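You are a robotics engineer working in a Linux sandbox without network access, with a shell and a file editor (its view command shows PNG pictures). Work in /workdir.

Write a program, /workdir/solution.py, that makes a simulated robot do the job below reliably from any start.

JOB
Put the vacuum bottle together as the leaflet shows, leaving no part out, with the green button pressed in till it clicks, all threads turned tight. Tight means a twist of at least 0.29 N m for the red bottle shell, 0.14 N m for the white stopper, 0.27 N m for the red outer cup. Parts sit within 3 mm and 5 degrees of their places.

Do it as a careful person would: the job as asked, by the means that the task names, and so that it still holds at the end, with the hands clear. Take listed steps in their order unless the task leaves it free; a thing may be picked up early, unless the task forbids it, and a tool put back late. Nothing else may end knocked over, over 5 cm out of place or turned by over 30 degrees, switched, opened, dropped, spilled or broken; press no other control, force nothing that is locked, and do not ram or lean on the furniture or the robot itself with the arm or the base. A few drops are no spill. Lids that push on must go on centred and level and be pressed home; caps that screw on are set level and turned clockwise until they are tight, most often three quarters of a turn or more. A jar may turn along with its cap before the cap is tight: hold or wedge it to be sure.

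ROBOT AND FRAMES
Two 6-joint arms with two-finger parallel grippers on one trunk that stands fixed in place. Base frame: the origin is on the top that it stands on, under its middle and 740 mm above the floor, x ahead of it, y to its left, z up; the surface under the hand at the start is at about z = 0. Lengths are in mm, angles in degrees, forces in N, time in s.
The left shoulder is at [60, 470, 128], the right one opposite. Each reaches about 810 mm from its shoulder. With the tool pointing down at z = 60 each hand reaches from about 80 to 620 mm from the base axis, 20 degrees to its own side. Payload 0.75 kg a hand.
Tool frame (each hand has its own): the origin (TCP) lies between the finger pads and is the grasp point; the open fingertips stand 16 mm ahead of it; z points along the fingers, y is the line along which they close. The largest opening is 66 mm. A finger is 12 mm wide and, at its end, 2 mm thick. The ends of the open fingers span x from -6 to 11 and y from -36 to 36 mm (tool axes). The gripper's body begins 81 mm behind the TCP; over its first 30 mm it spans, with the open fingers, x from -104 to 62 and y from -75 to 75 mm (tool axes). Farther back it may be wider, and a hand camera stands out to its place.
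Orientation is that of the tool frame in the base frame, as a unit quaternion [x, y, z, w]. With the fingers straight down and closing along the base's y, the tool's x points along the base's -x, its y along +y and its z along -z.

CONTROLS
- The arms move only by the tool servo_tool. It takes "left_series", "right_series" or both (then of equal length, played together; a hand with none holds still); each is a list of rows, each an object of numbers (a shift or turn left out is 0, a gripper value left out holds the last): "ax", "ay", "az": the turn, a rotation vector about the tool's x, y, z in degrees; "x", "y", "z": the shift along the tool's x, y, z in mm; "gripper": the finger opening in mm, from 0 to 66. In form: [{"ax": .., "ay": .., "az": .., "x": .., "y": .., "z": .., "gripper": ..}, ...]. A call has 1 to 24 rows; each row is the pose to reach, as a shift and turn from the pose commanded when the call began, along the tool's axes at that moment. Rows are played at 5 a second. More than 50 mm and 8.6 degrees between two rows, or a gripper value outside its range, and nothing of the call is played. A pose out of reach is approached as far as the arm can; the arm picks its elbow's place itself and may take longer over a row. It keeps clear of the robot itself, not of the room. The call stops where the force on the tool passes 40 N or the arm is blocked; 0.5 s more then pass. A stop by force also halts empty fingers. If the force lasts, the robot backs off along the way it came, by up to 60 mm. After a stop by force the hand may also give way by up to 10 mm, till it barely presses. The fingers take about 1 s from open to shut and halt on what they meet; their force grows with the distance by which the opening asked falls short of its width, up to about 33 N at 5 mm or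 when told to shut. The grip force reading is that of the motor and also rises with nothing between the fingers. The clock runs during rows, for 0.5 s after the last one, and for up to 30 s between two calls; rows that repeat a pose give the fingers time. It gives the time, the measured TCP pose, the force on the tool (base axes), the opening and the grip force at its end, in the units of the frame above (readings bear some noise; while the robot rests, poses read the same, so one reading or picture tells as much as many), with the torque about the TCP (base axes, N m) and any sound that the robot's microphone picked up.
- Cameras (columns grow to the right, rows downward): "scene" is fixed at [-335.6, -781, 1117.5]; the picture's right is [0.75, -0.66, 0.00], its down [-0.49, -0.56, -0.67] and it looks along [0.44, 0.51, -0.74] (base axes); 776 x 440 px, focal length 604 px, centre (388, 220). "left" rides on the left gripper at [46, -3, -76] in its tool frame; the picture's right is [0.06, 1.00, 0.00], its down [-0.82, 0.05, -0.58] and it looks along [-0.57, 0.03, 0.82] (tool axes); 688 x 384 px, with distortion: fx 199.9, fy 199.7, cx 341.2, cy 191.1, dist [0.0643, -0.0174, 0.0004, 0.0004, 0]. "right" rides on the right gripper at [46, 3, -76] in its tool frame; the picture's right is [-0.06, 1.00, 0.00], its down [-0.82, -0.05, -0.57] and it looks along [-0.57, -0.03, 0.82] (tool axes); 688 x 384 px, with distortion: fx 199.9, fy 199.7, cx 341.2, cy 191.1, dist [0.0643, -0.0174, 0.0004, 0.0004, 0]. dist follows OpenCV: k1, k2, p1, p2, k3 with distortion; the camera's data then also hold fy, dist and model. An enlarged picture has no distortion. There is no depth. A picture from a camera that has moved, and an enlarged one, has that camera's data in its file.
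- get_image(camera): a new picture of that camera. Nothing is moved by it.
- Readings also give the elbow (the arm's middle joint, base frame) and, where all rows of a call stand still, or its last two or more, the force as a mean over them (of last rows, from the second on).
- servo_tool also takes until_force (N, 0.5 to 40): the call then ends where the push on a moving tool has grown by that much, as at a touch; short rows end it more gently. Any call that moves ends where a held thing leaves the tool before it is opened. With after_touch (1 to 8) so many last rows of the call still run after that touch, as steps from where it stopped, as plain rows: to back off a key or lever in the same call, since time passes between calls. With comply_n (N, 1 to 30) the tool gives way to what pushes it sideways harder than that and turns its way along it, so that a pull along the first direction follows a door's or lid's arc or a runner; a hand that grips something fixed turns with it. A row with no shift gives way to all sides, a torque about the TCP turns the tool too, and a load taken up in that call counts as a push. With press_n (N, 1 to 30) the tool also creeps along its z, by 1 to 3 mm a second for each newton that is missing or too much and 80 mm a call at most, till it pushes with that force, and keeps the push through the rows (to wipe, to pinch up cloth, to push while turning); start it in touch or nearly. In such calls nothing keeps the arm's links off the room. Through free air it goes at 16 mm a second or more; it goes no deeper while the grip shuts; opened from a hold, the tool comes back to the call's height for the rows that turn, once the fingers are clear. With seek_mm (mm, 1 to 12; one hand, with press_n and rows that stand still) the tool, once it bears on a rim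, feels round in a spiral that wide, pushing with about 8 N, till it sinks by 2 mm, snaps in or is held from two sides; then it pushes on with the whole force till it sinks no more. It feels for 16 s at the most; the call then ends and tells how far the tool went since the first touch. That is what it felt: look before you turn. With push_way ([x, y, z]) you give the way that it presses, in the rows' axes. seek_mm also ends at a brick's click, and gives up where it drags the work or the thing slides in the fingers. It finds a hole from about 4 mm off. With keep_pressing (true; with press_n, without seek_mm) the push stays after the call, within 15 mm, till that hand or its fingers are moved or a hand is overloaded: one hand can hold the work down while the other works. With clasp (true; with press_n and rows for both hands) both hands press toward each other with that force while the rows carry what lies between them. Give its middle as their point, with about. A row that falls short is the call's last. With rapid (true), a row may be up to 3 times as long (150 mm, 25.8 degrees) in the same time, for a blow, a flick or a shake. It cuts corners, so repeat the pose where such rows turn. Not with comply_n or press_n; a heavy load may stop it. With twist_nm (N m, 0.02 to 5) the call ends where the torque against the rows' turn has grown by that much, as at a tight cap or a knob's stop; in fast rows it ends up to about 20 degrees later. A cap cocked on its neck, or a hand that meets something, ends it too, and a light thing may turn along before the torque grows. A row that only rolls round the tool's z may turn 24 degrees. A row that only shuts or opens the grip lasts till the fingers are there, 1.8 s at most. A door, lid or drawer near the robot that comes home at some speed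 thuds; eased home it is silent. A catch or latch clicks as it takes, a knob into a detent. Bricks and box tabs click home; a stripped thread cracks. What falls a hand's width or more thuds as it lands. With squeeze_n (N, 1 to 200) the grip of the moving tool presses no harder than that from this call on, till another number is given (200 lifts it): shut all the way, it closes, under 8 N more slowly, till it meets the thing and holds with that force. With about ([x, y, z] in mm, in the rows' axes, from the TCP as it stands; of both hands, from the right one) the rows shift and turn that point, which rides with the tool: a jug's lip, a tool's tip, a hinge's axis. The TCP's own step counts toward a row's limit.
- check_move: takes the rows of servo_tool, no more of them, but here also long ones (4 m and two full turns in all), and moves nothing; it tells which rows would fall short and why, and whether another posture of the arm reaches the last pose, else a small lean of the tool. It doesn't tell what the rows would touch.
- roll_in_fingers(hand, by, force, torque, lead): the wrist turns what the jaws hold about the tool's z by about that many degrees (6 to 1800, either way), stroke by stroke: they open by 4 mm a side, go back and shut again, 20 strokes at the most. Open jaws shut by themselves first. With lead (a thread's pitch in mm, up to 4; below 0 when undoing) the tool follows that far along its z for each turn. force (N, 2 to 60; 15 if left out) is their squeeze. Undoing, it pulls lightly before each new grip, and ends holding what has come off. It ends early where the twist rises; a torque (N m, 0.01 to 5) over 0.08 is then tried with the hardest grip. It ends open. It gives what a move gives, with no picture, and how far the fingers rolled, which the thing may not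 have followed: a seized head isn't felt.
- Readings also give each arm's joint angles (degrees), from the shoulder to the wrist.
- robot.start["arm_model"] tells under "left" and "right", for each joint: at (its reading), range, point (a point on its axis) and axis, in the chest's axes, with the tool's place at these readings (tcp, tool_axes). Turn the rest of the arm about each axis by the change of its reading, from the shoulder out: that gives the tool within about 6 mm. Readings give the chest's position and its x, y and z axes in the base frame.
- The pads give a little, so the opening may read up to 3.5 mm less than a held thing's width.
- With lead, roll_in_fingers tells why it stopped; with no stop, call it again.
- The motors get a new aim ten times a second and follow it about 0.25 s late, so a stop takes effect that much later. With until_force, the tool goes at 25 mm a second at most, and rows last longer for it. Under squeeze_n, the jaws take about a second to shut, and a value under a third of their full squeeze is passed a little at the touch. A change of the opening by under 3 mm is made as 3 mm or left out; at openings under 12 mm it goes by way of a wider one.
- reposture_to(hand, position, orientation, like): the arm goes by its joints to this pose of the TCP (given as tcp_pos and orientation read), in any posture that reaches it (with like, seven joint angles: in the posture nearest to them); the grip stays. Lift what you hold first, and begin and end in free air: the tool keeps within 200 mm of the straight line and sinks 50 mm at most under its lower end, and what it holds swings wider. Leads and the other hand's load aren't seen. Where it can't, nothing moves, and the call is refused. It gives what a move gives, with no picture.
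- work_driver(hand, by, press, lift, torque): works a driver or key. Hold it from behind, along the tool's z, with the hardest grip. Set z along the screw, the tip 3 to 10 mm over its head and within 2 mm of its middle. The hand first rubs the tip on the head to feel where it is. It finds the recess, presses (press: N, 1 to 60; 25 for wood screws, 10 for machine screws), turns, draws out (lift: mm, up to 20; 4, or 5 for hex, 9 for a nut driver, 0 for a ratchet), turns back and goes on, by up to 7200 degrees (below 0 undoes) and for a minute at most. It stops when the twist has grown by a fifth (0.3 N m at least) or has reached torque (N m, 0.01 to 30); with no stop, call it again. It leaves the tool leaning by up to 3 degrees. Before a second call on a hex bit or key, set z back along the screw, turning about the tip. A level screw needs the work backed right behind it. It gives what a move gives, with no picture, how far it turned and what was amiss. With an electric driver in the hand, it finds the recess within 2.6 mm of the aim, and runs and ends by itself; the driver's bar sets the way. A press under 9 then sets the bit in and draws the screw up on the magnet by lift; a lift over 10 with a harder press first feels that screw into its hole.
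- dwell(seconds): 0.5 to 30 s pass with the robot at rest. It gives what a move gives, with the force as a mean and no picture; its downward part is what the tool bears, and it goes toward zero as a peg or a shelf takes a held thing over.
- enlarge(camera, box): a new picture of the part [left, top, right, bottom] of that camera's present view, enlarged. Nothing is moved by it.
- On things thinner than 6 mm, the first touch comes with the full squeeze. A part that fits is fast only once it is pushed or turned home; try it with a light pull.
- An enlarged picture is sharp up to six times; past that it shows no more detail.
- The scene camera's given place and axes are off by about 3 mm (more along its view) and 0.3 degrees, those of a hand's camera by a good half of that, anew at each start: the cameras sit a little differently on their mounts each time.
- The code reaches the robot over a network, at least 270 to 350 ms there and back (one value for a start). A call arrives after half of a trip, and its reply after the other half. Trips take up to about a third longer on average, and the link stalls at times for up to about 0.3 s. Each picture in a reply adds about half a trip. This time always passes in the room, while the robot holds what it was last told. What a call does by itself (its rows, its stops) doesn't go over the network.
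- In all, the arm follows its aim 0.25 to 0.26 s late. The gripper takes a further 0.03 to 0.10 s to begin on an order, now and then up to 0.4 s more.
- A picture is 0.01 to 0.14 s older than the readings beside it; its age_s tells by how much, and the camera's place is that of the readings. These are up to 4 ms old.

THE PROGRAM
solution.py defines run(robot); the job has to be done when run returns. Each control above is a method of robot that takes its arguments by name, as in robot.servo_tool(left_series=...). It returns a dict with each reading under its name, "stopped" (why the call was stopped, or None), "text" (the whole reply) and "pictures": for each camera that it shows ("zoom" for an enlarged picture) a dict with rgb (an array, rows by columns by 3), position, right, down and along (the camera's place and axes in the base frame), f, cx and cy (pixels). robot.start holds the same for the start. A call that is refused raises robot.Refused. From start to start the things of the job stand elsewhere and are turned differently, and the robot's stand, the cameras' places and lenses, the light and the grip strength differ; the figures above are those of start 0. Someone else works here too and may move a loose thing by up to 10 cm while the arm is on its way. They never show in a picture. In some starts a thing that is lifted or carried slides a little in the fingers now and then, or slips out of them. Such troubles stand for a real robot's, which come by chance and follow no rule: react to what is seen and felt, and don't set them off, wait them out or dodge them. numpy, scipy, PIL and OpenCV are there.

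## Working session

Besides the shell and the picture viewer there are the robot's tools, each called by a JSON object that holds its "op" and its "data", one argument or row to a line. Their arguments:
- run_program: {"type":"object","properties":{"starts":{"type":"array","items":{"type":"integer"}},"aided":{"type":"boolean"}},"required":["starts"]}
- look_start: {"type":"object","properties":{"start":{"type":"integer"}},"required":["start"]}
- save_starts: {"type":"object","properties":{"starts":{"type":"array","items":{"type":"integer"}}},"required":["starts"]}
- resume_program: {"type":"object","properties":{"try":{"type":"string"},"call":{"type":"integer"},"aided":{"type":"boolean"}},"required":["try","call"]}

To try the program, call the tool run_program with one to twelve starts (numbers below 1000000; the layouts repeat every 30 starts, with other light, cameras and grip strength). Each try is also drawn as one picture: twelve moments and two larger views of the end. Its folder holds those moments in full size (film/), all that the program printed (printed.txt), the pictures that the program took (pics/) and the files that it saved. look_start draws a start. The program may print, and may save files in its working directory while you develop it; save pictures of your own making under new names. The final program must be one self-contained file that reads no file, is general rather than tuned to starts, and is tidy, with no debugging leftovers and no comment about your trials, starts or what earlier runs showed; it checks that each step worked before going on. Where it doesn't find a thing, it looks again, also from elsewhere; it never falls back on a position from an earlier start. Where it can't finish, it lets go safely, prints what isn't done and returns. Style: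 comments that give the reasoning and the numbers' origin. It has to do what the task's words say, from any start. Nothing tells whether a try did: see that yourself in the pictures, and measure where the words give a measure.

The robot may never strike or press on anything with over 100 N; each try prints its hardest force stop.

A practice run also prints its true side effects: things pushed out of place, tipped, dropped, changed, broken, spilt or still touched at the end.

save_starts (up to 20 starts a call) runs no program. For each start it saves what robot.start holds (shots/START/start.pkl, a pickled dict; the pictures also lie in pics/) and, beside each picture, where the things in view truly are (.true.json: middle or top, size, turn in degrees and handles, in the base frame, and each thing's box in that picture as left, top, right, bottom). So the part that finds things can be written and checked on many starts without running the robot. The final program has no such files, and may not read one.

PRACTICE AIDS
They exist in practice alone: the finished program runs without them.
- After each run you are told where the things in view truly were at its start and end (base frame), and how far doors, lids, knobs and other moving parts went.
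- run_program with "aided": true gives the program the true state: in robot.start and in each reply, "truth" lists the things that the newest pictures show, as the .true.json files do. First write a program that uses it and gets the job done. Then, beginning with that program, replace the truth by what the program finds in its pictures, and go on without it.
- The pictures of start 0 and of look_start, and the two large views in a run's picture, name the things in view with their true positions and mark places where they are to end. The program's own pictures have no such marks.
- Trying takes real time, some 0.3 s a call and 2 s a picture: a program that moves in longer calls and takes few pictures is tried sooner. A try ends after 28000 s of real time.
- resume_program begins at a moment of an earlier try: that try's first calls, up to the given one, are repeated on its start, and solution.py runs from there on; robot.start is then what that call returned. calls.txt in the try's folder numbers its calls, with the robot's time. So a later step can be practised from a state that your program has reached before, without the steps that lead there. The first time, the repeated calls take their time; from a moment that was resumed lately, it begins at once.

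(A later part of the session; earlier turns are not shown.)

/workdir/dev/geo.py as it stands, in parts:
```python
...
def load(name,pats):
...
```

```bash
cd /workdir && cat src/30_arm.py src/40_view.py src/50_belief.py
```

```text
# ---------------------------------------------------------------------------------------------
# The arms. Joints: yaw, shoulder, elbow, roll, pitch, spin. The lengths are those of arm_model.

SIDES = ('left', 'right')
SHOULDER = {'left': np.array([60., 470, 128]), 'right': np.array([60., -470, 128])}
READING_SIGN = {'left': np.array([-1, 1, 1, -1, 1, -1]), 'right': np.ones(6)}
JOINT_AXES = np.array([EZ, EY, EY, EZ, EY, EZ])
LINKS = np.array([[0, 0, 0], [59.55, 0, 300], [0, 0, 300], [0, 0, 0], [0, 0, 0], [0, 0, 199.8]])
# The joints' ranges less a reserve; the pitch also keeps off 0, where roll and spin fall together.
LOWEST = np.array([-150, -100, 19, -165, 14, -168]) * DEG
HIGHEST = np.array([150, 67, 170, 165, 121, 168]) * DEG
FULL_OPENING = 66


def other(side):
    return SIDES[side == 'left']


def chain(side, joints):
    """The frames of the six links, each at its joint, and of the tool."""
    pose, frames = shift(SHOULDER[side]), []
    for axis, angle, link in zip(JOINT_AXES, joints, LINKS):
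        frames.append(pose @ turn(axis * angle))
        pose = frames[-1] @ shift(link)
    return frames + [pose]


def tool_pose(side, joints):
    return chain(side, joints)[-1]


def joint_twists(side, joints, point=np.zeros(3)):
    """The tool's twist about a point of the room for each joint."""
    frames = np.array(chain(side, joints)[:6])
    axes = np.einsum('nij,nj->ni', frames[:, :3, :3], JOINT_AXES)
    return np.c_[np.cross(axes, point - frames[:, :3, 3]), axes].T


def joints_for(side, pose):
    """Joint angles with the elbow up; out of reach they are those of the stretched arm."""
    wrist = carry(pose, -LINKS[5]) - SHOULDER[side]
    upper, fore, kink = length(LINKS[1]), length(LINKS[2]), np.arctan2(LINKS[1, 0], LINKS[1, 2])
    bend = np.arccos(np.clip((wrist @ wrist - upper ** 2 - fore ** 2) / (2 * upper * fore), -1, 1))
    yaw, elbow = np.arctan2(wrist[1], wrist[0]), bend + kink
    shoulder = (np.arctan2(length(wrist[:2]), wrist[2]) - kink
                - np.arctan2(fore * np.sin(bend), upper + fore * np.cos(bend)))
    m = turn(-EY * (shoulder + elbow)) @ turn(-EZ * yaw) @ pose
    return np.array([yaw, shoulder, elbow, np.arctan2(m[1, 2], m[0, 2]), np.arccos(np.clip(m[2, 2], -1, 1)),
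                     np.arctan2(m[2, 1], -m[2, 0])])


def leeway(joints):
    """The least angle by which any joint stays inside its range."""
    return min((joints - LOWEST).min(), (HIGHEST - joints).min())


# A finger, with y = 0 at the inside of its tip: a wedge whose inner face flares by 6 degrees. The
# first five corners span the three edges that the hand's camera sees against the background.
FINGER_CORNERS = np.array([(17.83, 22.75, -30), (8.58, 2.62, 16), (8.13, 0, 16), (-0.95, 0, 16), (-19.45, 5.21, -35),
                           (-0.95, 2.6, 16), (20, 5.2, -35), (-19, 22.7, -30)])
FINGER_ROOT = np.array(list(itertools.product((-28, 28), (6.5, 26), (-43, -56)))
                       + list(itertools.product((-19, 19), (6, 25), (-33, -75))))
FINGERS = {sign: Shape(Block(FINGER_CORNERS * [1, sign, 1], [(0, 1), (2, 3), (3, 4)]),
                       Block(FINGER_ROOT * [1, sign, 1]), step=9) for sign in (1, -1)}
FINGERTIP = np.array([3.6, 0, 16])
PAD = np.array([2.5, 0, 13])  # where the fingers bear on what they hold
# Rail, camera, bracket and motors, in the tool's frame.
PALM = Shape(box((-21, 21), (-77, 77), (-100, -73)), box((20, 62), (-12, 12), (-95, -78)),
             box((-106, -25), (-23, 23), (-137, -90)), box((-38, 38), (-38, 38), (-200, -100)), step=16)
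PEDESTAL = Shape(rod(75, 170, (0, 0, -128)), rod(120, 25, (0, 0, -128)), step=100)
UPPER_ARM = Shape(rod(45, 300), rod(62, 90, (35, 0, 250)), step=40)
FOREARM = Shape(rod(28, 300), rod(42, 140, (0, 0, 190)), rod(50, 90), step=30)


def hand_pieces(pose, opening):
    return [(PALM, pose)] + [(FINGERS[sign], pose @ shift(EY * sign * opening / 2)) for sign in (1, -1)]


def arm_pieces(side, joints, opening):
    frames = chain(side, joints)
    return [(UPPER_ARM, frames[1]), (FOREARM, frames[2])] + hand_pieces(frames[6], opening)


def skin_of(pieces):
    return np.concatenate([carry(pose, shape.skin) for shape, pose in pieces])


def clearance(points, pieces):
    """The least distance from any of the points to any of the pieces."""
    low, high = points.min(0), points.max(0)
    gap = float(Turned.MARGIN)
    for shape, pose in pieces:
        middle = carry(pose, shape.middle)
        if length(middle - np.clip(middle, low, high)) - shape.reach < gap:
            gap = min(gap, shape.distance(carry(inverse(pose), points)).min())
    return gap
# ---------------------------------------------------------------------------------------------
# Pictures, and the fit of a shape's edges to them. All of it is in the camera's frame.

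class View:
    DIRECTIONS = 8

    def __init__(self, camera, picture):
        self.camera = camera
        self.rgb = picture['rgb']
        self.focal = picture['f']
        self.centre = np.array([picture['cx'], picture['cy']]) - 0.5
        self.size = np.array(self.rgb.shape[1::-1])
        # In logarithms an edge is as strong in shade as in light; the 20 damps the grain of dark parts.
        self.log = np.log(cv2.GaussianBlur(self.rgb.astype(np.float32), (0, 0), 0.8) + 20)
        self.edge_maps = None

    def project(self, points):
        return self.centre + self.focal * points[..., :2] / np.maximum(points[..., 2:], 1e-3)

    def rays(self, pixels):
        return unit(np.c_[(pixels - self.centre) / self.focal, np.ones(len(pixels))])

    def contains(self, pixels, border=3):
        return ((pixels > border) & (pixels < self.size - 1 - border)).all(-1)

    def cells(self, pixels):
        """Row and column of the nearest pixels."""
        return tuple(np.clip(pixels[..., i] + 0.5, 0, self.size[i] - 1).astype(np.intp) for i in (1, 0))

    def edge_likeness(self, pixels, normals, tolerance):
        """Near 1 where an edge runs close by in the right direction, near 0 in clutter or blank."""
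        if self.edge_maps is None:
            smooth = cv2.GaussianBlur(self.log, (0, 0), 0.9)
            dx, dy = (cv2.Sobel(smooth, cv2.CV_32F, *order) * 250 for order in ((1, 0), (0, 1)))
            grain = np.median(np.hypot(dx, dy).max(2))
            level = max(50, 3.5 * grain)
            found = cv2.Canny(dx.astype(np.int16), dy.astype(np.int16), 0.6 * level, level, L2gradient=True) > 0
            doubled = np.arctan2(2 * (dx * dy).sum(2), (dx * dx - dy * dy).sum(2))
            self.edge_maps = np.array([
                cv2.distanceTransform(np.uint8(~(found & (np.cos(doubled - angle) > np.cos(36 * DEG)))), cv2.DIST_L2, 3)
                for angle in np.arange(self.DIRECTIONS) * 2 * np.pi / self.DIRECTIONS]).clip(0, 999)
        way = np.round(np.arctan2(normals[:, 1], normals[:, 0]) * self.DIRECTIONS / np.pi).astype(int)
        rows, columns = self.cells(pixels)
        along, across = (np.exp(-0.5 * (self.edge_maps[(way + k) % self.DIRECTIONS, rows, columns] / tolerance) ** 2)
                         for k in (0, self.DIRECTIONS // 2))
        return (along - 0.4 * across) * self.contains(pixels)

    def crossings(self, pixels, normals, span):
        """Offsets and weights of the five strongest edges that cross each normal within the span."""
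        steps = np.arange(-span - 2, span + 3)[:, None]
        colours = 0
        for sideways in (-1.5, 0, 1.5):
            at = np.float32((pixels + sideways * normals[:, ::-1] * [1, -1])[:, None] + steps * normals[:, None])
            colours += cv2.remap(self.log, at[..., 0], at[..., 1], cv2.INTER_LINEAR, borderMode=cv2.BORDER_REPLICATE)
        slope = length(colours[:, 2:] - colours[:, :-2]) / 6
        before, here, after = slope[:, :-2], slope[:, 1:-1], slope[:, 2:]
        peaks = np.where((here > before) & (here >= after), here, 0)
        best = np.argsort(-peaks, 1)[:, :5]
        before, after, peaks = (np.take_along_axis(a, best, 1) for a in (before, after, peaks))
        offsets = best - span + np.clip(0.5 * (before - after) / np.minimum(before - 2 * peaks + after, -1e-9), -.5, .5)
        return offsets, peaks ** 2 / (peaks ** 2 + 0.04 ** 2)  # a step of 4 % a pixel counts half


def unhidden(points, pieces, slack=1.0):
    """Which points the camera sees past the pieces."""
    ways = length(points)
    seen = np.ones(len(points), bool)
    for shape, pose in pieces:
        seen &= shape.pierce(inverse(pose)[:3, 3], points / ways[:, None] @ pose[:3, :3]) > ways - slack
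    return seen


class Edges:
    """The edges that a view would show of some pieces, at about every fourth pixel."""

    def __init__(self, view, pieces, screens):
        found = []
        for shape, pose in pieces:
            step = 4 * length(carry(pose, shape.middle)) / view.focal
            points, directions = shape.edges(inverse(pose)[:3, 3], np.clip(step, shape.reach / 40, shape.reach / 6))
            found.append(np.c_[carry(pose, points), directions @ pose[:3, :3].T])
        found = np.concatenate(found)
        found = found[unhidden(found[:, :3], pieces, 0.6)]
        whole = len(found)
        found = found[(found[:, 2] > 10) & view.contains(view.project(found[:, :3]))]
        found = found[unhidden(found[:, :3], screens)]
        self.share = len(found) / max(whole, 1)
        self.view, self.pieces, self.points = view, pieces, found[:, :3]
        self.pixels = view.project(self.points)
        self.normals = unit(view.project(self.points + 0.05 * found[:, 3:]) - self.pixels)[:, ::-1] * [1, -1]

    def __len__(self):
        return len(self.points)

    def flow(self, pivot):
        """How each point's pixel moves with a twist about the pivot."""
        depth = self.points[:, 2:, None]
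        along = np.dstack([np.tile(np.eye(2), (len(self), 1, 1)), -self.points[:, :2, None] / depth])
        along *= self.view.focal / depth
        return np.dstack([along, np.cross((self.points - pivot)[:, None], along)])

    def on_outline(self):
        """Which points border on the background, where an edge can be counted on."""
        free = [unhidden(1e4 * self.view.rays(self.pixels + side * self.normals), self.pieces) for side in (1.5, -1.5)]
        return free[0] != free[1]


class Match:
    """The pose near a guess at which a body's edges lie best on those of a view.

    pieces(pose) gives the body's pieces; doubt is the guess's covariance about the body's pivot.
    """

    FEWEST = 14

    def __init__(self, view, pieces, pivot, guess, doubt, screens):
        self.pose, self.quality, self.share = guess, 0, 0
        edges = Edges(view, pieces(guess), screens)
        if len(edges) < self.FEWEST:
            return
        self.share = edges.share
        twist = self.search(edges, carry(guess, pivot), doubt)
        for span, widths in ((7, (2.5, 2, 1.5)), (5, (1.5, 1.2, 1)), (3, (1, 0.8, 0.8))):
            self.pose = twisted(guess, twist, pivot)
            edges = Edges(view, pieces(self.pose), screens)
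            if len(edges) < self.FEWEST:
                return
            offsets, strengths = view.crossings(edges.pixels, edges.normals, span)
            rows = np.einsum('ni,nij->nj', edges.normals, edges.flow(carry(self.pose, pivot)))
            step = np.zeros(6)
            for width in widths:  # each point is drawn to its edges by their nearness, ever more choosily
                pulls = strengths * np.exp(-0.5 * ((offsets - (rows @ step)[:, None]) / width) ** 2)
                total = pulls.sum(1)
                weights = total / (total + 0.3) / width ** 2
                information = rows.T * weights @ rows
                gradient = rows.T @ (weights * (pulls * offsets).sum(1) / (total + 1e-12))
                step = np.linalg.solve(np.eye(6) + doubt @ information, doubt @ gradient - twist)
            twist = twist + step
        self.pose = twisted(self.pose, step, pivot)
        self.edges, self.share, self.support = edges, edges.share, pulls.max(1)
        outline = edges.on_outline()
        self.quality = (self.support @ (0.15 + outline)) / (0.15 + outline).sum()
        # Neighbouring points err alike, so all of them count as 12 that are good to half a pixel
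        # and to the 0.2 mm of the outlines.
        error = np.hypot(0.5, 0.2 * view.focal / np.median(length(edges.points)))
        trust = min(12, len(edges) / 4) / len(edges) * (width / error) ** 2
        self.information, self.gradient = trust * information, trust * (gradient - information @ step)

    @staticmethod
    def search(edges, pivot, doubt):
        """Tries random twists within the doubt, in ever narrower rounds about the best."""
        values, vectors = np.linalg.eigh(doubt)
        root = vectors * np.sqrt(np.maximum(values, 0))
        some = slice(None, None, len(edges) // 120 + 1)
        flow = edges.flow(pivot)[some] @ root
        squares, ways = np.linalg.eigh(np.einsum('nij,nik->jk', flow, flow) / len(flow))
        root, flow, sways = root @ ways, flow @ ways, np.sqrt(np.maximum(squares, 1e-9))
        best, scope = np.zeros(6), sways.max()
        random = np.random.default_rng(0)
        while scope > 0.9:
            tries = best + random.normal(size=(900, 6)) * np.minimum(1.5 * scope / sways, 1.2) * (sways > scope / 8)
            tries[0] = best
            pixels = edges.pixels[some] + (flow @ tries.T).transpose(2, 0, 1)
            scores = edges.view.edge_likeness(pixels, edges.normals[some], max(1.2, scope / 3)).mean(1)
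            best, scope = tries[np.argmax(scores - 0.004 * (tries ** 2).sum(1))], scope / 2.5
        return root @ best
# ---------------------------------------------------------------------------------------------
# What is believed about the room: one Kalman filter over the joints' errors and the bodies' poses.

def camera_pose(picture):
    u, _, v = np.linalg.svd(np.array([picture['right'], picture['down'], picture['along']]).T)
    pose = shift(picture['position'])
    pose[:3, :3] = u @ v
    return pose


class Body:
    def __init__(self, shape, pivot, index):
        self.shape, self.pivot = shape, pivot
        self.cells = slice(index, index + 6)  # its twist about the pivot, in the parent's axes
        self.parent = None  # a side for that hand, another body, or None for the room
        self.pose = None  # in the parent's frame; None while it is lost


class Belief:
    # A joint's true angle is its reading plus a lasting error of some degrees, plus a passing one
    # that changes with posture and load.
    LASTING = np.array([1.0, 1.8, 2.2, 2.5, 2.5, 2.5]) * DEG
    PASSING = np.array([0.2, 0.3, 0.3, 0.35, 0.35, 0.35]) * DEG
    POSTURE_CHANGE = 40 * DEG  # over this much joint travel the passing error is a new one

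    def __init__(self, start):
        self.errors = {side: slice(12 * i, 12 * i + 12) for i, side in enumerate(SIDES)}
        self.offsets = np.zeros(24)
        shapes = {'scene camera': None, 'left camera': None, 'right camera': None, 'board': BOARD, **PARTS}
        self.bodies = {name: Body(shape, getattr(shape, 'centre', np.zeros(3)), 24 + 6 * i)
                       for i, (name, shape) in enumerate(shapes.items())}
        self.covariance = np.zeros((24 + 6 * len(shapes),) * 2)
        self.covariance[:24, :24] = np.diag(np.tile(np.r_[self.LASTING, self.PASSING], 2) ** 2)
        self.joints, self.opening = {}, {}
        self.read(start)
        # The tolerances of the cameras' mounts are those that the robot's data give.
        self.put('scene camera', camera_pose(start['pictures']['scene']), spread(4, 0.35))
        self.mounts = {side: [] for side in SIDES}
        for side in SIDES:
            self.read_camera(side, start['pictures'][side])
            self.put(side + ' camera', self.mounts[side][0], spread(2, 0.2), side)

    def read(self, reply):
        for side in SIDES:
            joints = np.delete(reply[side + '_joint angles'], 2) * READING_SIGN[side] * DEG
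            # The angles come in tenths of a degree; the finer reading of the TCP sharpens them.
            tcp = np.array(reply[side + '_tcp_pos'])
            rows = joint_twists(side, joints, tcp)[:3]
            miss = tcp - tool_pose(side, joints)[:3, 3]
            self.note_joints(side, joints + rows.T @ np.linalg.solve(rows @ rows.T + 1e4 * np.eye(3), miss))
            self.opening[side] = reply[side + '_width']

    def read_camera(self, side, picture):
        """A hand's picture tells the arm's readings at its moment, given the mean mount so far."""
        mounts = self.mounts[side]
        mounts.append(inverse(tool_pose(side, self.joints[side])) @ camera_pose(picture))
        mount = twisted(mounts[0], np.median([twist_between(mounts[0], m) for m in mounts], 0), np.zeros(3))
        tool = camera_pose(picture) @ inverse(mount)
        miss = twist_between(tool_pose(side, self.joints[side]), tool)
        rows = joint_twists(side, self.joints[side], tool[:3, 3]) * np.repeat([1, 200], 3)[:, None]
        change = np.linalg.solve(rows.T @ rows + 400 * np.eye(6), rows.T @ (miss * np.repeat([1, 200], 3)))
        self.note_joints(side, self.joints[side] + change)

    def note_joints(self, side, joints):
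        travel = length(joints - self.joints.get(side, joints))
        if travel > 0.3 * DEG:
            self.unsettle(side, np.exp(-(travel + 1.5 * DEG) / self.POSTURE_CHANGE))
        self.joints[side] = joints

    def unsettle(self, side, kept):
        """Lets the passing error of an arm fade to the share kept, and a new one take its place."""
        cells = np.arange(6) + self.errors[side].start + 6
        self.offsets[cells] *= kept
        self.covariance[cells] *= kept
        self.covariance[:, cells] *= kept
        self.covariance[cells, cells] += (1 - kept ** 2) * self.PASSING ** 2

    def joint_error(self, side):
        return self.offsets[self.errors[side]].reshape(2, 6).sum(0)

    def true_joints(self, side):
        return self.joints[side] + self.joint_error(side)

    def knows(self, name):
        return self.bodies[name].pose is not None

    def locate(self, name):
        if name is None:
            return np.eye(4)
        if name in SIDES:
            return tool_pose(name, self.true_joints(name))
        return self.locate(self.bodies[name].parent) @ self.bodies[name].pose

    def relative(self, name, frame):
        return inverse(self.locate(frame)) @ self.locate(name)

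    def centre(self, name):
        return carry(self.locate(name), self.bodies[name].pivot)

    def sensitivity(self, name):
        """The twist of a frame about the room's origin for each entry of the state."""
        rows = np.zeros((6, len(self.covariance)))
        if name in SIDES:
            rows[:, self.errors[name]] = np.tile(joint_twists(name, self.true_joints(name)), 2)
        elif name is not None:
            body = self.bodies[name]
            rows = self.sensitivity(body.parent)
            rows[:, body.cells] = np.linalg.inv(transfer(self.locate(body.parent)[:3, :3], self.centre(name)))
        return rows

    def pivot(self, name):
        return FINGERTIP if name in SIDES else self.bodies[name].pivot

    def relative_sensitivity(self, name, frame):
        """The same for a body's twist about its pivot, against another frame and in that one's axes."""
        to_frame = transfer(self.locate(frame)[:3, :3], carry(self.locate(name), self.pivot(name)))
        return to_frame @ (self.sensitivity(name) - self.sensitivity(frame))

    def doubt(self, name, frame):
        rows = self.relative_sensitivity(name, frame)
        return rows @ self.covariance @ rows.T

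    def put(self, name, pose, doubt, parent=None):
        """Sets a body's pose in its parent's frame, regardless of what was believed before."""
        body = self.bodies[name]
        body.pose, body.parent = pose, parent
        self.covariance[body.cells] = self.covariance[:, body.cells] = 0
        self.loosen(name, doubt)

    def loosen(self, name, doubt):
        cells = self.bodies[name].cells
        self.covariance[cells, cells] += doubt

    def attach(self, name, parent):
        """From now on the body moves with another parent."""
        body = self.bodies[name]
        change = np.eye(len(self.covariance))
        change[body.cells] = self.relative_sensitivity(name, parent)
        self.covariance = change @ self.covariance @ change.T
        body.pose, body.parent = self.relative(name, parent), parent

    def fuse(self, name, frame, pose, information, gradient=np.zeros(6)):
        """Takes in a measured pose of a body in a frame; a few rounds deal with large turns."""
        total = np.zeros(len(self.covariance))
        for _ in range(3):
            rows = self.relative_sensitivity(name, frame)
            miss = twist_between(self.relative(name, frame), pose, self.pivot(name))
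            gain = self.covariance @ rows.T @ np.linalg.inv(np.eye(6) + information @ rows @ self.covariance @ rows.T)
            step = gain @ (gradient + information @ (miss + rows @ total)) - total
            total += step
            self.offsets += step[:24]
            for body in self.bodies.values():
                if body.pose is not None:
                    body.pose = twisted(body.pose, step[body.cells], body.pivot)
        self.covariance -= gain @ information @ rows @ self.covariance
        self.covariance = (self.covariance + self.covariance.T) / 2

    def assume(self, name, frame, pose, doubt):
        """Takes in what contact tells about a body's pose in a frame."""
        self.fuse(name, frame, pose, np.linalg.inv(doubt))

    def robot_pieces(self, side):
        return ([(PEDESTAL, shift(SHOULDER[side]))]
                + arm_pieces(side, self.true_joints(side), self.opening[side]))

    def body_pieces(self, without=()):
        return [(body.shape, self.locate(name)) for name, body in self.bodies.items()
                if body.shape and body.pose is not None and name not in without]

    def screens(self, camera, without=()):
        """All that may hide something from a camera, in its frame."""
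        pieces = self.body_pieces(['board', *without]) + [(MAST, np.eye(4))]
        if self.knows('board') and 'board' not in without:
            pieces.append((NESTS, self.locate('board')))
        for side in SIDES:
            arm = self.robot_pieces(side)
            if camera == side + ' camera':  # its own housing is behind it
                arm = arm[:-3] if side in without else arm[:-3] + arm[-2:]
            pieces += arm
        into = inverse(self.locate(camera))
        return [(shape, into @ pose) for shape, pose in pieces]

    def match(self, view, name, extra=0):
        """Fits a body, or the fingers of the camera's own hand, to a view."""
        if name in SIDES:
            def pieces(pose):
                return hand_pieces(pose, self.opening[name])[1:]
        else:
            def pieces(pose):
                return [(self.bodies[name].shape, pose)]
        guess, doubt = self.relative(name, view.camera), self.doubt(name, view.camera) + extra
        match = Match(view, pieces, self.pivot(name), guess, doubt, self.screens(view.camera, [name]))
        match.surprise = 0
        if match.quality:  # by how many standard deviations the fit differs from the belief
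            pull = match.gradient + match.information @ twist_between(guess, match.pose, self.pivot(name))
            step = np.linalg.solve(np.eye(6) + doubt @ match.information, doubt @ pull)
            match.surprise = np.sqrt(abs(step @ np.linalg.solve(doubt + 1e-12 * np.eye(6), step)))
        return match

    def accept(self, view, name, match):
        self.fuse(name, view.camera, match.pose, match.information, match.gradient)
```

```bash
cd /workdir && cat src/60_motion.py src/65_plan.py src/70_eyes.py; cat dev/seed.py dev/x2.py dev/resume.py dev/build.py; cat dev/L dev/P
```

```text
# ---------------------------------------------------------------------------------------------
# Moving the arms. Goals are true poses; the believed joint errors and the friction are made up for.

class Arms:
    # Each joint is a spring with friction: it sags under a part of the hand's weight, and it only
    # moves once its command leads it by some play, which grows with that weight's lever.
    STIFFNESS = np.array([200, 240, 190, 95, 95, 12]) * 1e3  # N mm per radian
    SAGGING_WEIGHT = np.array([0, 10, 6, 5, 5, 0])  # N
    RUBBING_WEIGHT = np.array([0, 6.5, 5.7, 3, 3, 0])  # N
    IDLE_PLAY = np.array([0.25, 0.02, 0.02, 0.11, 0.11, 0.21]) * DEG
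    ROW_SHIFT, ROW_TURN, ROWS = 36, 7 * DEG, 24  # within what servo_tool allows

    def __init__(self, robot, belief):
        self.robot, self.belief = robot, belief
        self.reply = robot.start
        self.aim = dict(belief.joints)  # the last command
        self.adrift = set(SIDES)  # the arms whose last command is known to half a degree only
        self.bias = {side: np.zeros(6) for side in SIDES}  # the sag beyond what is foreseen

    def call(self, control, **arguments):
        reply = getattr(self.robot, control)(**arguments)
        if control != 'enlarge':
            self.reply = reply
            self.belief.read(reply)
        return reply

    def anchor(self, side):
        """Rows count from the last command, which is unknown at first and after a stop: this gives
        an absolute one."""
        self.aim[side] = self.belief.joints[side] + self.friction(side, self.belief.joints[side])[0]
        pose = tool_pose(side, self.aim[side])
        vector = cv2.Rodrigues(pose[:3, :3])[0].ravel()
        quaternion = np.r_[unit(vector) * np.sin(length(vector) / 2), np.cos(length(vector) / 2)]
        try:
            self.call('reposture_to', hand=side, position=pose[:3, 3].tolist(), orientation=quaternion.tolist(),
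                      like=self.reply[side + '_joint angles'])
        except self.robot.Refused:
            return  # the bias takes up the difference
        self.adrift.discard(side)
        self.bias[side] = np.zeros(6)

    def friction(self, side, joints):
        """The middle and the half width of the range in which a command may lead the joints at rest."""
        lever = joint_twists(side, joints, carry(tool_pose(side, joints), -120 * EZ))[2] / self.STIFFNESS
        return lever * self.SAGGING_WEIGHT, self.IDLE_PLAY + abs(lever) * self.RUBBING_WEIGHT

    def between(self, side, start, end, pace=1.0):
        """Evenly spaced joint angles after start and up to end, close enough to be rows."""
        for count in itertools.count(1):
            steps = np.linspace(start, end, count + 1)
            poses = [tool_pose(side, joints) for joints in steps]
            twists = np.array([twist_between(a, b) for a, b in zip(poses, poses[1:])])
            if (length(twists[:, :3]).max() <= pace * self.ROW_SHIFT and abs(end - start).max() <= count * 10 * DEG
                    and length(twists[:, 3:]).max() <= pace * self.ROW_TURN):
                return list(steps[1:])

    def send(self, side, aims, opening=None, **options):
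        """Commands joint angles, one row each. Returns why the robot stopped short, or None."""
        aims = [step for a, b in zip([self.aim[side]] + aims, aims) for step in self.between(side, a, b, 1.15)]
        size = -(-len(aims) // -(-len(aims) // (self.ROWS - 3)))
        for first in range(0, len(aims), size):
            back = inverse(tool_pose(side, self.aim[side]))
            rows = []
            for self.aim[side] in aims[first:first + size]:
                twist = twist_between(np.eye(4), back @ tool_pose(side, self.aim[side])) / np.repeat([1, DEG], 3)
                rows.append(dict(zip(('x', 'y', 'z', 'ax', 'ay', 'az'), twist.tolist())))
                if opening is not None:
                    rows[-1]['gripper'] = float(opening)
            stopped = self.call('servo_tool', **{side + '_series': rows}, **options)['stopped']
            if stopped:
                self.aim[side] = self.belief.joints[side]  # as the robot does after a stop
                self.adrift.add(side)
                return stopped
        return None

    def follow(self, side, path, push=0, learn=True, **options):
        """Takes an arm through true joint angles, with a downward push in N at each of them."""
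        error, last = self.belief.joint_error(side), self.belief.joints[side]
        start, lead, aims = last, np.zeros(6), []
        for joints, force in zip(path, np.broadcast_to(push, len(path))):
            goal = joints - error
            moving = abs(goal - last) > 0.1 * DEG
            lead, last = np.where(moving, np.sign(goal - last), lead), np.where(moving, goal, last)
            give = -force * joint_twists(side, joints, carry(tool_pose(side, joints), PAD))[2] / self.STIFFNESS
            lead = np.where(abs(give) > 0.1 * DEG, np.sign(give), lead)
            sag, play = self.friction(side, joints)
            aims.append(goal + sag + self.bias[side] + lead * play + give)
        stopped = self.send(side, aims + aims[-1:], **options)
        if learn and not stopped:  # what is left of a short move in free air shows an unforeseen sag
            miss = goal - self.belief.joints[side]
            telling = (lead != 0) & (abs(goal - start).max() < 12 * DEG)
            share = np.where(abs(miss) > 0.3 * DEG, 0.6, 0.25)  # less than that is mostly scatter
            self.bias[side] = np.clip(self.bias[side] + share * miss * telling, -0.9 * DEG, 0.9 * DEG)
        return stopped

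    def travel(self, side, stations, pace=1.0, **options):
        if side in self.adrift:
            self.anchor(side)
        stations = [self.belief.true_joints(side)] + list(stations)
        path = [step for a, b in zip(stations, stations[1:]) for step in self.between(side, a, b, pace)]
        self.bias[side] = self.bias[side] / 2
        if self.follow(side, path, **options):
            raise Setback('the arm was stopped on its way')

    def straight(self, side, goal, step=12, start=None):
        """The joint angles along a straight line of the fingertips."""
        start = self.belief.locate(side) if start is None else start
        twist = twist_between(start, goal, FINGERTIP)
        count = int(max(length(twist[:3]) / step, length(twist[3:]) / (4 * DEG))) + 1
        path = [joints_for(side, twisted(start, twist * (i + 1) / count, FINGERTIP)) for i in range(count)]
        if min(map(leeway, path)) < -5 * DEG:
            raise Setback('the hand cannot reach that far')
        return path

    def line(self, side, goal, step=12, **options):
        if self.follow(side, self.straight(side, goal, step), **options):
            raise Setback('the hand was stopped')

    def settle(self, side, goal, point=FINGERTIP, tolerance=0.8, slack=1.5):
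        """Brings a point of the hand to its goal in free air, to within a tolerance sideways and a
        slack in height. The big joints stick and slip by a millimetre's worth, so the last bit is
        left to the wrist."""
        for _ in range(5):
            joints, pose = self.belief.true_joints(side), self.belief.locate(side)
            miss = twist_between(pose, goal, point)
            if length(miss[:2]) < tolerance and abs(miss[2]) < slack and length(miss[3:]) < 1 * DEG:
                break
            change = joints_for(side, goal) - joints
            if abs(change).max() > 2 * DEG:
                self.line(side, goal, 6)
                continue
            rows = joint_twists(side, joints, carry(pose, point))
            rows, miss = (a / np.array([[0.3, 0.3, slack / 2, 0.5 * DEG, 0.5 * DEG, 1 * DEG]]).T
                          for a in (rows, miss[:, None]))
            options = []  # as few joints as will do: each that moves may miss by a tenth of a degree
            for used in itertools.product((0, 1), repeat=6):
                change = np.linalg.lstsq(rows * used, miss, rcond=None)[0]
                if (abs(change[:, 0]) > 0.1 * DEG).sum() == sum(used):
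                    scatter = ((rows * used * 0.13 * DEG) ** 2).sum()
                    options.append((((rows @ change - miss) ** 2).sum() + scatter, change[:, 0]))
            change = min(options, key=lambda option: option[0])[1]
            if not change.any():
                break
            self.follow(side, [joints + change])

    def grip(self, side, *openings):
        """Moves the fingers alone, a row for each opening; they need two more rows to get there."""
        rows = [{'gripper': float(np.clip(width, 0, FULL_OPENING))} for width in openings + openings[-1:] * 2]
        if self.call('servo_tool', **{side + '_series': rows})['stopped']:
            self.aim[side] = self.belief.joints[side]
            self.adrift.add(side)
            self.call('servo_tool', **{side + '_series': rows[-3:]})
        return self.belief.opening[side]

    def twist(self, side):
        """The torque in N m against a clockwise turn of the hand."""
        return -tool_pose(side, self.belief.joints[side])[:3, 2] @ self.reply[side + '_wrist_torque']
# ---------------------------------------------------------------------------------------------
# Choosing grasps and ways.

class Grip:
    """Where the fingers close on a part: the width there, and the band of heights they may use.

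    They close on the part's axis, or on an upright line at some offset from it.
    """

    def __init__(self, width, low, high, offset=(0, 0), soft=False):
        self.width, self.low, self.high, self.offset = width, low, high, offset
        self.opening = min(FULL_OPENING, width + 16)
        self.shut = width - (3.5 if soft else 9)  # rubber is only dented, so that it stays round

    def pose(self, lean, reverse=False):
        """The hand in the part's frame, leaning about its closing line, as far down as the band allows."""
        # The more the fingers cross the axis, the farther they reach past it, where they are wider.
        depth = 3 + np.clip(self.width / 2 - 5, 0, 8) * np.sin(lean) ** 2
        hand = turn(EY * (np.pi + lean)) @ turn(EZ * np.pi * reverse) @ shift((-PAD[0], 0, depth - FINGERTIP[2]))
        corners = np.array([(x + flare * back, 0, 16 - back) for x, flare in ((-1, -0.36), (8.1, 0.2))
                            for back in (0, depth)])
        height = min(self.low - carry(hand, corners)[:, 2].min(), self.high - 1)
        return shift((*self.offset, height)) @ hand


GRIPS = {
    'cushion': Grip(58, 14, 24, soft=True),
    'liner': Grip(32.8, 126.5, 143),
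    'gasket': Grip(4.1, 5, 11, (0, 19)),
    'shell': Grip(49.8, 139, 160),
    'bumper': Grip(4, 20, 30, (0, 46)),
    'ring': Grip(34, 1.5, 7, (44, 0)),
    'strainer': Grip(32, 35.5, 43),
    'stopper': Grip(40, 6, 27),
    'button': Grip(18, 6.5, 13),
    'inner cup': Grip(48, 16, 42),
    'outer cup': Grip(59, 18, 62),
}
ALL_ROUND = np.arange(0, 360, 15) * DEG
BACK_OFF = 45  # the hand waits this far back from a grasp
GROUND = [(Shape(box((-900, 900), (-1200, 1200), (-50, 0)), step=900), np.eye(4))]


def pressing_pose(point, lean):
    """The hand in a part's frame with the lowest spot of its fingertips on a point."""
    return shift(point) @ turn(EY * (np.pi + lean)) @ shift(4.5 * np.sign(lean) * EX - FINGERTIP)


def strain(joints):
    """How awkward a posture is: a stretched elbow or wrist makes small moves coarse."""
    if leeway(joints) < 0:
        return np.inf
    return (3 * max(0, 1 - (joints[2] - LOWEST[2]) / (35 * DEG)) ** 2
            + 3 * max(0, 1 - leeway(joints) / (15 * DEG)) ** 2 + 0.2 * joints[3] ** 2 + 0.1 * joints[5] ** 2)


class Planner:
    def __init__(self, belief):
        self.belief = belief
        self.random = np.random.default_rng(0)

    def obstacles(self, side, without=(), with_other_arm=True):
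        """All but the table and the board."""
        board = self.belief.locate('board')
        pieces = [(shape, board) for shape in (LEAFLET, CLOTH, WALL)] + [(MAST, np.eye(4))]
        pieces += self.belief.body_pieces(['board', *without])
        pieces += self.belief.robot_pieces(other(side))[:None if with_other_arm else 1]
        return pieces

    def floor(self):
        return GROUND + [(BOARD, self.belief.locate('board'))]

    def gap(self, side, joints, opening, pieces, load=None):
        """The least distance of an arm, and of the points it carries, from the pieces and its own pedestal."""
        arm = arm_pieces(side, joints, opening)
        points = skin_of(arm[1:])
        if load is not None:
            points = np.r_[points, carry(arm[2][1], load)]
        return min(clearance(np.r_[skin_of(arm[:1]), points], pieces),
                   clearance(points, [(PEDESTAL, shift(SHOULDER[side]))]))

    def station_cost(self, side, poses, opening, name, part_pose):
        """The cost of a hand's standing at a part (the first pose) and coming by the other poses."""
        postures = [joints_for(side, pose) for pose in poses]
        hand = hand_pieces(poses[0], opening)
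        if (clearance(skin_of(hand[1:]), self.floor()) < 0.3 or clearance(skin_of(hand[:1]), self.floor()) < 8
                or clearance(skin_of(hand[:1]), [(PARTS[name], part_pose)]) < 5):
            return np.inf
        on_stack = [n for n in PARTS if n == 'foot' or self.belief.bodies[n].parent == 'foot']
        placing = length(part_pose[:2, 3] - self.belief.locate('foot')[:2, 3]) < 5
        pieces = self.obstacles(side, [name] + (on_stack if placing else []), False)
        gap = min(self.gap(side, joints, opening, pieces) for joints in postures)
        if placing:
            stack = [(PARTS[n], self.belief.locate(n)) for n in on_stack if n != name]
            if clearance(skin_of(hand[1:]), stack) < 0.3:
                return np.inf
            gap = min(gap, clearance(skin_of(hand[:1]), stack))
        return np.inf if gap < 2 else 30 / gap - 0.4

    def best_station(self, side, name, base, opening, part_pose, rise, azimuths):
        """The cheapest way to turn a grasp about the axis of a part that is at part_pose and is
        lifted or lowered by rise: (cost, hand in the part's frame)."""
        options = []
        for azimuth in azimuths:
            grasp = turn(EZ * azimuth) @ base
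            pose = part_pose @ grasp
            poses = [pose, pose @ shift(-EZ * BACK_OFF), shift(EZ * rise) @ pose]
            postures = np.array([joints_for(side, p) for p in poses])
            if np.ptp(postures, axis=0).max() < 70 * DEG:
                # A closing line that is not level would put one finger under the part.
                options.append((max(map(strain, postures)) + 20 * pose[2, 1] ** 2, grasp, poses))
        best = (np.inf, None)
        for cost, grasp, poses in sorted(options, key=lambda option: option[0]):
            if cost >= best[0]:
                break
            cost += self.station_cost(side, poses, opening, name, part_pose)
            if cost < best[0]:
                best = (cost, grasp)
        return best

    def route(self, side, goal, opening, held=None):
        """Stations in joint space that lead to the goal with room to spare."""
        start = self.belief.true_joints(side)
        pieces = self.obstacles(side, [held]) + self.floor()
        load = carry(self.belief.relative(held, side), PARTS[held].skin[::3]) if held else None
        ends = [(carry(tool_pose(side, joints), FINGERTIP), self.gap(side, joints, opening, pieces, load))
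                for joints in (start, goal)]
        known = {}

        def free(a, b):
            key = (a.tobytes(), b.tobytes())
            if key not in known:
                count = int(abs(b - a) @ [550, 550, 450, 250, 300, 110] / 35) + 2
                known[key] = all(roomy(joints) for joints in self.random.permutation(np.linspace(a, b, count + 1)[1:]))
            return known[key]

        def roomy(joints):  # 25 mm, but near the ends no more than they have
            tip = carry(tool_pose(side, joints), FINGERTIP)
            needed = min([25] + [gap - 1.5 + 0.1 * length(tip - end) for end, gap in ends])
            return self.gap(side, joints, opening, pieces, load) > needed

        def drawn_in(joints, angle):
            return np.clip(joints + angle * DEG * np.array([0, -1, 0.3, 0, 0.7, 0]), LOWEST, HIGHEST)

        lifts = sorted(itertools.product((0, 12, 25, 45), repeat=2), key=sum)
        tries = [[drawn_in(start, a), drawn_in(goal, b)] for a, b in lifts]
        for _ in range(60):
            a, b = lifts[self.random.integers(len(lifts))]
            middle = drawn_in((start + goal) / 2 + self.random.normal(size=6) * 25 * DEG, 35)
            tries.append([drawn_in(start, a), middle, drawn_in(goal, b)])
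        for stations in tries:
            stations = [start] + stations + [goal]
            legs = [(a, b) for a, b in zip(stations, stations[1:]) if length(a - b) > 1e-6]
            if all(free(a, b) for a, b in legs):
                return [b for _, b in legs] or [goal]
        return None
# ---------------------------------------------------------------------------------------------
# Looking.

class Eyes:
    def __init__(self, arms, belief):
        self.arms, self.belief = arms, belief
        self.lenses = {camera: View(camera + ' camera', picture)
                       for camera, picture in arms.robot.start['pictures'].items()}

    def picture(self, camera, points=None, magnify=6):
        """A picture without distortion that frames some points of the room, or the whole view."""
        lens = self.lenses[camera]
        middle, half = lens.size / 2, lens.size / 2
        if points is not None:
            pixels = np.clip(lens.project(carry(inverse(self.belief.locate(lens.camera)), points)), 0, lens.size)
            half = half * np.clip(((np.ptp(pixels, axis=0) * 1.1 + 14) / lens.size).max(), 1 / magnify, 1)
            middle = np.clip((pixels.min(0) + pixels.max(0)) / 2, half, lens.size - half)
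        frame = np.round(np.r_[middle - half, middle + half]).astype(int).tolist()
        picture = self.arms.call('enlarge', camera=camera, box=frame)['pictures']['zoom']
        if camera in SIDES:
            self.belief.read_camera(camera, picture)
        return View(lens.camera, picture)

    def skin(self, *names):
        return skin_of([(PARTS[name], self.belief.locate(name)) for name in names])

    def trusted(self, view, name, match):
        return match.quality > (0.4 if name in ('liner', 'shell') else 0.5) and match.surprise < 6 and match.share > 0.12

    def update(self, view, first=()):
        """Fits all that should show in a view, the large things first. Returns the fits that were taken in."""
        belief = self.belief
        into = inverse(belief.locate(view.camera))
        sizes = {}
        for name in PARTS:
            if belief.knows(name):
                centre = carry(into, belief.centre(name))
                if view.contains(view.project(centre), -view.focal * PARTS[name].reach / length(centre)):
                    sizes[name] = PARTS[name].reach / length(centre) + 10 * (name in first)
        names = [side for side in SIDES if view.camera == side + ' camera'] + ['board']
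        taken = {}
        for name in names + sorted(sizes, key=sizes.get, reverse=True):
            match = belief.match(view, name)
            if self.trusted(view, name, match):
                belief.accept(view, name, match)
                taken[name] = match
        return taken

    def look(self, camera, points=None, magnify=6):
        return self.update(self.picture(camera, points, magnify))
def seed(job):
    b = job.belief
    for side in SIDES: job.arms.anchor(side)
    c = Dev.truth['bottle work board']['centre']
    b.put('board', shift([c[0], c[1], 0]), spread((1, 1, .2), (.02, .02, .1)))
    for side in SIDES: job.arms.travel(side, [PARKED[side]])
    job.eyes.look('scene')
    for name in PARTS:
        t = Dev.truth.get(TRUE_NAMES[name])
        if t: b.put(name, true_pose(name), spread((2, 2, .6), (.3, .3, 2) if t['tilt'] in (0, 90, 180) else 12))
    b.put('foot', true_pose('foot'), spread((2, 2, .2), .05))
    for dy in (-290, 0, 290):
        job.eyes.look('scene', np.array([[x, c[1] + dy + y, 30] for x in (200, 540) for y in (-150, 150)]))
def experiment(job):
    a, b = job.arms, job.belief
    side = 'left'
    a.anchor(side); a.travel(side, [PARKED[side]])
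    out = []
    for p, R in (((330, 440), (0, 0, 0)), ((480, 470), (0, 0, 0)), ((420, 450), (0, -25, 0)), ((400, 450), (20, 0, 0))):
        def pose(z): return shift((*p, z)) @ turn(np.array(R) * DEG) @ turn(EY * np.pi) @ shift(-FINGERTIP)
        a.send(side, [joints_for(side, pose(120))] * 2, 0)
        a.send(side, [joints_for(side, pose(z)) for z in (90, 60, 40, 40)])
        for z in (30, 20, 14, 8, 2, -4, -10, -16, -22, -16, -10, -4, 2, 8, 20):
            q = joints_for(side, pose(z))
            st = a.send(side, [q] * 4); r = a.reply
            out.append((p, z, q, b.joints[side], r['left_force'], r['left_wrist_torque']))
            if st: break
        a.send(side, [joints_for(side, pose(z)) for z in (60, 120)])
    pickle.dump(out, open('out.pkl', 'wb'))
"""resume.py RUN TAG: writes /tmp/late_resume.py with that checkpoint"""
import sys,glob,zlib,base64,pickle
n,_,s=sys.argv[1].partition('_');d=sorted(glob.glob(f'/workdir/runs/{int(n):03d}_start{s or "*"}'))[0]
raw=open(f'{d}/ck_{sys.argv[2]}.pkl','rb').read()
open('/tmp/late_resume.py','w').write('RESUME = %r\n'%base64.b64encode(zlib.compress(raw)).decode())
print(d,'call',pickle.loads(raw)['calls'])
"""build.py [final | extra files...]: joins src/*.py (and the dev hooks) into solution.py"""
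import sys, glob
parts = [open(f).read().strip('\n') for f in sorted(glob.glob('/workdir/src/*.py'))]
if sys.argv[1:] != ['final']:
    parts += [open(f).read() for f in sys.argv[1:] if 'late' not in f] + [open('/workdir/dev/hooks.py').read()] + [open(f).read() for f in sys.argv[1:] if 'late' in f]
if sys.argv[1:] == ['final']:
    parts = ['\n'.join(l for l in p.split('\n') if not l.lstrip().startswith('log(')) for p in parts]
text = '\n\n\n'.join(parts) + '\n'
compile(text, 'solution.py', 'exec')
open('/workdir/solution.py', 'w').write(text)
print(text.count('\n'), 'lines')
#!/bin/bash
# L RUN [from] [to] : short log without per-call and per-fit lines;  V=1 adds calls, V=2 adds fits
d=$(ls -d /workdir/runs/$(printf %03d ${1%%_*})_start$( [[ $1 == *_* ]] && echo ${1##*_} || echo '*') | head -1)
awk -v a=${2:-0} -v b=${3:-99999} -v V=${V:-0} '{ if ($1 ~ /^\[[0-9]+$/) n=substr($1,2)+0; if(n<a||n>b) next;
 if ($3==".") { if (V==1||V==3|| $0 ~ /stopped/) print; next } if ($3=="+"||$3=="-"||$3=="joints"||$3=="LOOK") { if (V>=2) print; next } print }' $d/log.txt | cut -c1-${W:-220}
#!/bin/bash
# P RUN part [from] [to]: log with the fits of one part only
V=${V:-2} /workdir/dev/L $1 $3 $4 | awk -v p="$2" '{ if ($3=="LOOK"||$3=="joints") next; if (($3=="+"||$3=="-") && $4 !~ p) next; print }' | sed 's/  */ /g'
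```

```bash
cd /workdir && ls; ls runs | tail -30; ls runs/022_start7 | head -50; cat dev/lib.py dev/fake.py dev/lay.py; python3 - <<'E'
import json
t=json.load(open('/workdir/shots/7/pics/000_scene.true.json'))
print(json.dumps(t)[:3000])
E
```

```text
dev
pics
runs
shots
solution.py
src
start0
003_start0
004_start12
005_start12
006_start10
006_start22
006_start25
007_start13
007_start22
008_start7
009_start13
010_start12
011_start12
012_start12
012_start7
013_start12
014_start12
014_start7
015_start12
016_start7
017_start7
018_start7
019_start7
020_start7
021_start7
022_start7
calls.txt
ck_over.pkl
ck_ring.pkl
data.pkl
film
film.png
log.txt
pics
printed.txt
s233.pkl
s235.pkl
s242.pkl
s244.pkl
s245.pkl
s247.pkl
s251.pkl
s256.pkl
s259.pkl
solution.py
v233.jpg
v235.jpg
v242.jpg
v244.jpg
v245.jpg
v247.jpg
v251.jpg
v256.jpg
v259.jpg
import sys,glob,pickle,json,os
os.environ['OPENBLAS_NUM_THREADS']='1'
from PIL import Image
src='\n\n'.join(open(f).read() for f in sorted(glob.glob('/workdir/src/*.py')))+'\n'+open('/workdir/dev/hooks.py').read()
open('/tmp/libsrc.py','w').write(src);exec(compile(src,'/tmp/libsrc.py','exec'))
Dev.f=sys.stdout;Dev.snap=False
def rundir(k):
    k=str(k);n,_,s=k.partition('_');return sorted(glob.glob(f'/workdir/runs/{int(n):03d}_start{s or "*"}'))[0]
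def load_pic(d,n,kind='zoom'):
    calls=[x['n'] for x in pickle.load(open(d+'/data.pkl','rb')) if x['control']=='enlarge'];fs=sorted(glob.glob(d+'/pics/*_zoom.png'),key=lambda f:int(os.path.basename(f).split('_')[0]))
    f=fs[len(fs)-len(calls)+calls.index(n)];j=json.load(open(f[:-3]+'json'));j['rgb']=np.array(Image.open(f).convert('RGB'));return j
_B=None
def snapshot(k,n):
    global _B
    d=rundir(k);s=pickle.load(open(f'{d}/s{n:03d}.pkl','rb'))
    b=Belief(pickle.load(open('/workdir/shots/0/start.pkl','rb')) if _B is None else _B)
    if _B is None: _B=pickle.load(open('/workdir/shots/0/start.pkl','rb'))
    restore(b,s['state']);Dev.fresh=s['truth'];Dev.truth.update(s['truth'])
    return b,View(s['camera'],load_pic(d,n))
def crop(view,pieces,size=760,dots=True,gamma=.7):
    e=Edges(view,pieces,[]);lo,hi=e.pixels.min(0)-12,e.pixels.max(0)+12;c=(lo+hi)/2;s=size/(hi-lo).max();W=int(min(size,(hi-lo)[0]*s+20))
    M=np.array([[s,0,W/2-s*c[0]],[0,s,size/2-s*c[1]]])
    im=cv2.warpAffine((255*(view.rgb/255.)**gamma).astype(np.uint8),M,(W,size),flags=cv2.INTER_CUBIC)
    if dots:
        for u in (e.pixels-c)*s+[W/2,size/2]: cv2.circle(im,tuple((u*16).astype(int)),14,(0,255,255),-1,cv2.LINE_AA,4)
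    return im
def row(ims,out='/tmp/a.png'): cv2.imwrite(out,np.hstack(ims)[...,::-1])
"""A crude offline stand-in for the robot, only to shake out exceptions before a real try."""
import pickle,sys,json,os,numpy as np
sys.path.insert(0,'/workdir'); import solution as S
class Fake:
    Refused=KeyError
    def __init__(s,n):
        s.start=pickle.load(open(f'/workdir/shots/{n}/start.pkl','rb'));T={}
        for c in('scene','left','right'):
            j=json.load(open(f'/workdir/shots/{n}/pics/000_{c}.true.json'))
            for t in (j if isinstance(j,list) else j.get('things',j)): T[t['name']]=t
        s.start['truth']=list(T.values());s.q=dict(S.Belief(s.start).joints);s.w={h:66 for h in S.SIDES}
        s.m={h:S.inverse(S.tool_pose(h,s.q[h]))@S.camera_pose(s.start['pictures'][h]) for h in S.SIDES}
    def reply(s):
        r=dict(s.start,pictures={},stopped=None,text='')
        for h in S.SIDES:
            r[h+'_joint angles']=list(np.insert(s.q[h]/S.DEG*S.READING_SIGN[h],2,0));r[h+'_tcp_pos']=S.tool_pose(h,s.q[h])[:3,3];r[h+'_width']=s.w[h]
        return r
    def reposture_to(s,**k): return s.reply()
    def dwell(s,**k): return s.reply()
    def servo_tool(s,**k):
        for h in S.SIDES:
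            if h+'_series' in k:
                rows=k[h+'_series'];assert len(rows)<=24
                A=np.array([[r.get(x,0) for x in('x','y','z','ax','ay','az')] for r in [{}]+rows])
                r=rows[-1];s.q[h]=S.joints_for(h,S.tool_pose(h,s.q[h])@S.shift(A[-1,:3])@S.turn(A[-1,3:]*S.DEG));s.w[h]=r.get('gripper',s.w[h]) or 30
        return s.reply()
    def enlarge(s,camera,box):
        p=dict(s.start['pictures'][camera])
        if camera!='scene':
            T=S.tool_pose(camera,s.q[camera])@s.m[camera];p.update(position=T[:3,3],right=T[:3,0],down=T[:3,1],along=T[:3,2],rgb=p['rgb']*0)
        return dict(pictures={'zoom':p},text='',truth=s.start['truth'])
os.makedirs('/tmp/fake',exist_ok=True);os.chdir('/tmp/fake')
old=S.Eyes.look
S.Eyes.look=lambda self,*a,**k:{**dict.fromkeys(S.PARTS),**old(self,*a,**k)}
S.run(Fake(int(sys.argv[1])))
import json,sys
for s in map(int,sys.argv[1:]):
    T={}
    for c in('scene','left','right'):
        j=json.load(open(f'/workdir/shots/{s%30}/pics/000_{c}.true.json'))
        for t in (j if isinstance(j,list) else j.get('things',j)): T[t['name']]=t
    print(s,' '.join(f"{n.split()[-1] if 'ring' not in n.split()[-1] and 'cup' not in n else n.split()[1]}({t['centre'][0]:.0f},{t['centre'][1]:.0f},{t['centre'][2]:.0f}"+(f" t{t['tilt']} y{t['yaw']:.0f}" if t['tilt'] or 'carry' in n else '')+")" for n,t in T.items() if n not in('leaflet','yellow teacloth','bottle work board')))
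{"time_s": 0.0, "things": [{"name": "orange cushion", "centre": [208.0, 52.0, 20.0], "size": [58.0, 58.0, 24.0], "yaw": 93.0, "tilt": 0, "foot_top_z": [8.0, 32.0], "box": [334, 238, 359, 262]}, {"name": "bottle liner", "centre": [318.0, -110.0, 81.0], "size": [70.0, 70.0, 145.0], "yaw": -90.0, "tilt": 0, "foot_top_z": [8.0, 153.0]}, {"name": "white gasket", "centre": [230.0, -268.0, 14.0], "size": [42.0, 42.0, 11.0], "yaw": 5.0, "tilt": 0, "foot_top_z": [8.0, 19.0]}, {"name": "grey bumper ring", "centre": [464.0, -214.0, 23.0], "size": [96.0, 96.0, 30.0], "yaw": 149.0, "tilt": 0, "foot_top_z": [8.0, 38.0], "box": [480, 255, 523, 295]}, {"name": "yellow carrying ring", "centre": [433.0, 446.0, 12.0], "size": [92.0, 62.0, 8.0], "yaw": -175.0, "tilt": 0, "foot_top_z": [8.0, 16.0], "box": [329, 126, 358, 144]}, {"name": "tea strainer", "centre": [489.0, 149.0, 30.0], "size": [32.0, 32.0, 43.0], "yaw": -81.0, "tilt": 0, "foot_top_z": [8.0, 51.0]}, {"name": "cream inner cup", "centre": [426.0, 43.0, 30.0], "size": [48.0, 48.0, 44.0], "yaw": 99.0, "tilt": 0, "foot_top_z": [8.0, 52.0], "box": [413, 201, 426, 226]}, {"name": "red bottle shell", "centre": [343.0, 223.0, 51.0], "size": [86.0, 86.0, 172.0], "yaw": -5.0, "tilt": 90, "foot_top_z": [8.0, 94.0], "box": [320, 161, 388, 207]}, {"name": "white stopper", "centre": [210.0, 342.0, 23.0], "size": [40.0, 40.0, 29.0], "yaw": 178.0, "tilt": 0, "foot_top_z": [8.0, 37.0], "box": [283, 173, 299, 191]}, {"name": "green pouring button", "centre": [309.0, -335.0, 15.0], "size": [18.0, 18.0, 14.0], "yaw": 61.0, "tilt": 0, "foot_top_z": [8.0, 23.0], "box": [479, 341, 488, 351]}, {"name": "red outer cup", "centre": [531.0, -359.0, 41.0], "size": [59.0, 59.0, 65.0], "yaw": -68.0, "tilt": 0, "foot_top_z": [8.0, 73.0], "box": [553, 280, 587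, 319]}, {"name": "bottle foot", "centre": [308.0, 60.0, 18.0], "size": [96.0, 96.0, 20.0], "yaw": -90.0, "tilt": 0, "foot_top_z": [8.0, 28.0], "box": [360, 218, 399, 249]}, {"name": "bottle work board", "centre": [363.0, 60.0, 10.0], "size": [900.0, 370.0, 20.0], "yaw": -90.0, "tilt": 0, "foot_top_z": [0.0, 20.0], "box": [255, 116, 582, 402]}, {"name": "leaflet", "centre": [656.0, 60.0, 133.0], "size": [420.0, 193.0, 265.0], "yaw": -90.0, "tilt": 0, "foot_top_z": [0.0, 265.0], "box": [426, 57, 580, 246]}]}
```

```bash
cd /workdir && ls pics | head; ls runs/003_start0/pics | head -20; ls /tmp/*.png | head -40; cat dev/mont.py
```

```text
000_left.json
000_left.png
000_right.json
000_right.png
000_scene.json
000_scene.png
001_zoom.json
001_zoom.png
002_zoom.json
002_zoom.png
003_zoom.json
003_zoom.png
004_zoom.json
004_zoom.png
005_zoom.json
005_zoom.png
006_zoom.json
006_zoom.png
007_zoom.json
007_zoom.png
/tmp/a.png
/tmp/b.png
/tmp/c.png
/tmp/m0.png
/tmp/m1.png
/tmp/m2.png
/tmp/m3.png
/tmp/m4.png
/tmp/z.png
import sys
from PIL import Image
def mont(files,out,cols=2,scale=1.0,rot=0):
    ims=[Image.open(f).convert('RGB').rotate(rot) for f in files]
    w=max(i.width for i in ims);h=max(i.height for i in ims)
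    W=Image.new('RGB',(w*cols,h*((len(ims)+cols-1)//cols)))
    for i,m in enumerate(ims): W.paste(m,((i%cols)*w,(i//cols)*h))
    if scale!=1: W=W.resize((int(W.width*scale),int(W.height*scale)),Image.LANCZOS)
    W.save(out)
if __name__=='__main__':
    mont(sys.argv[4:],sys.argv[1],int(sys.argv[2]),float(sys.argv[3]))
```

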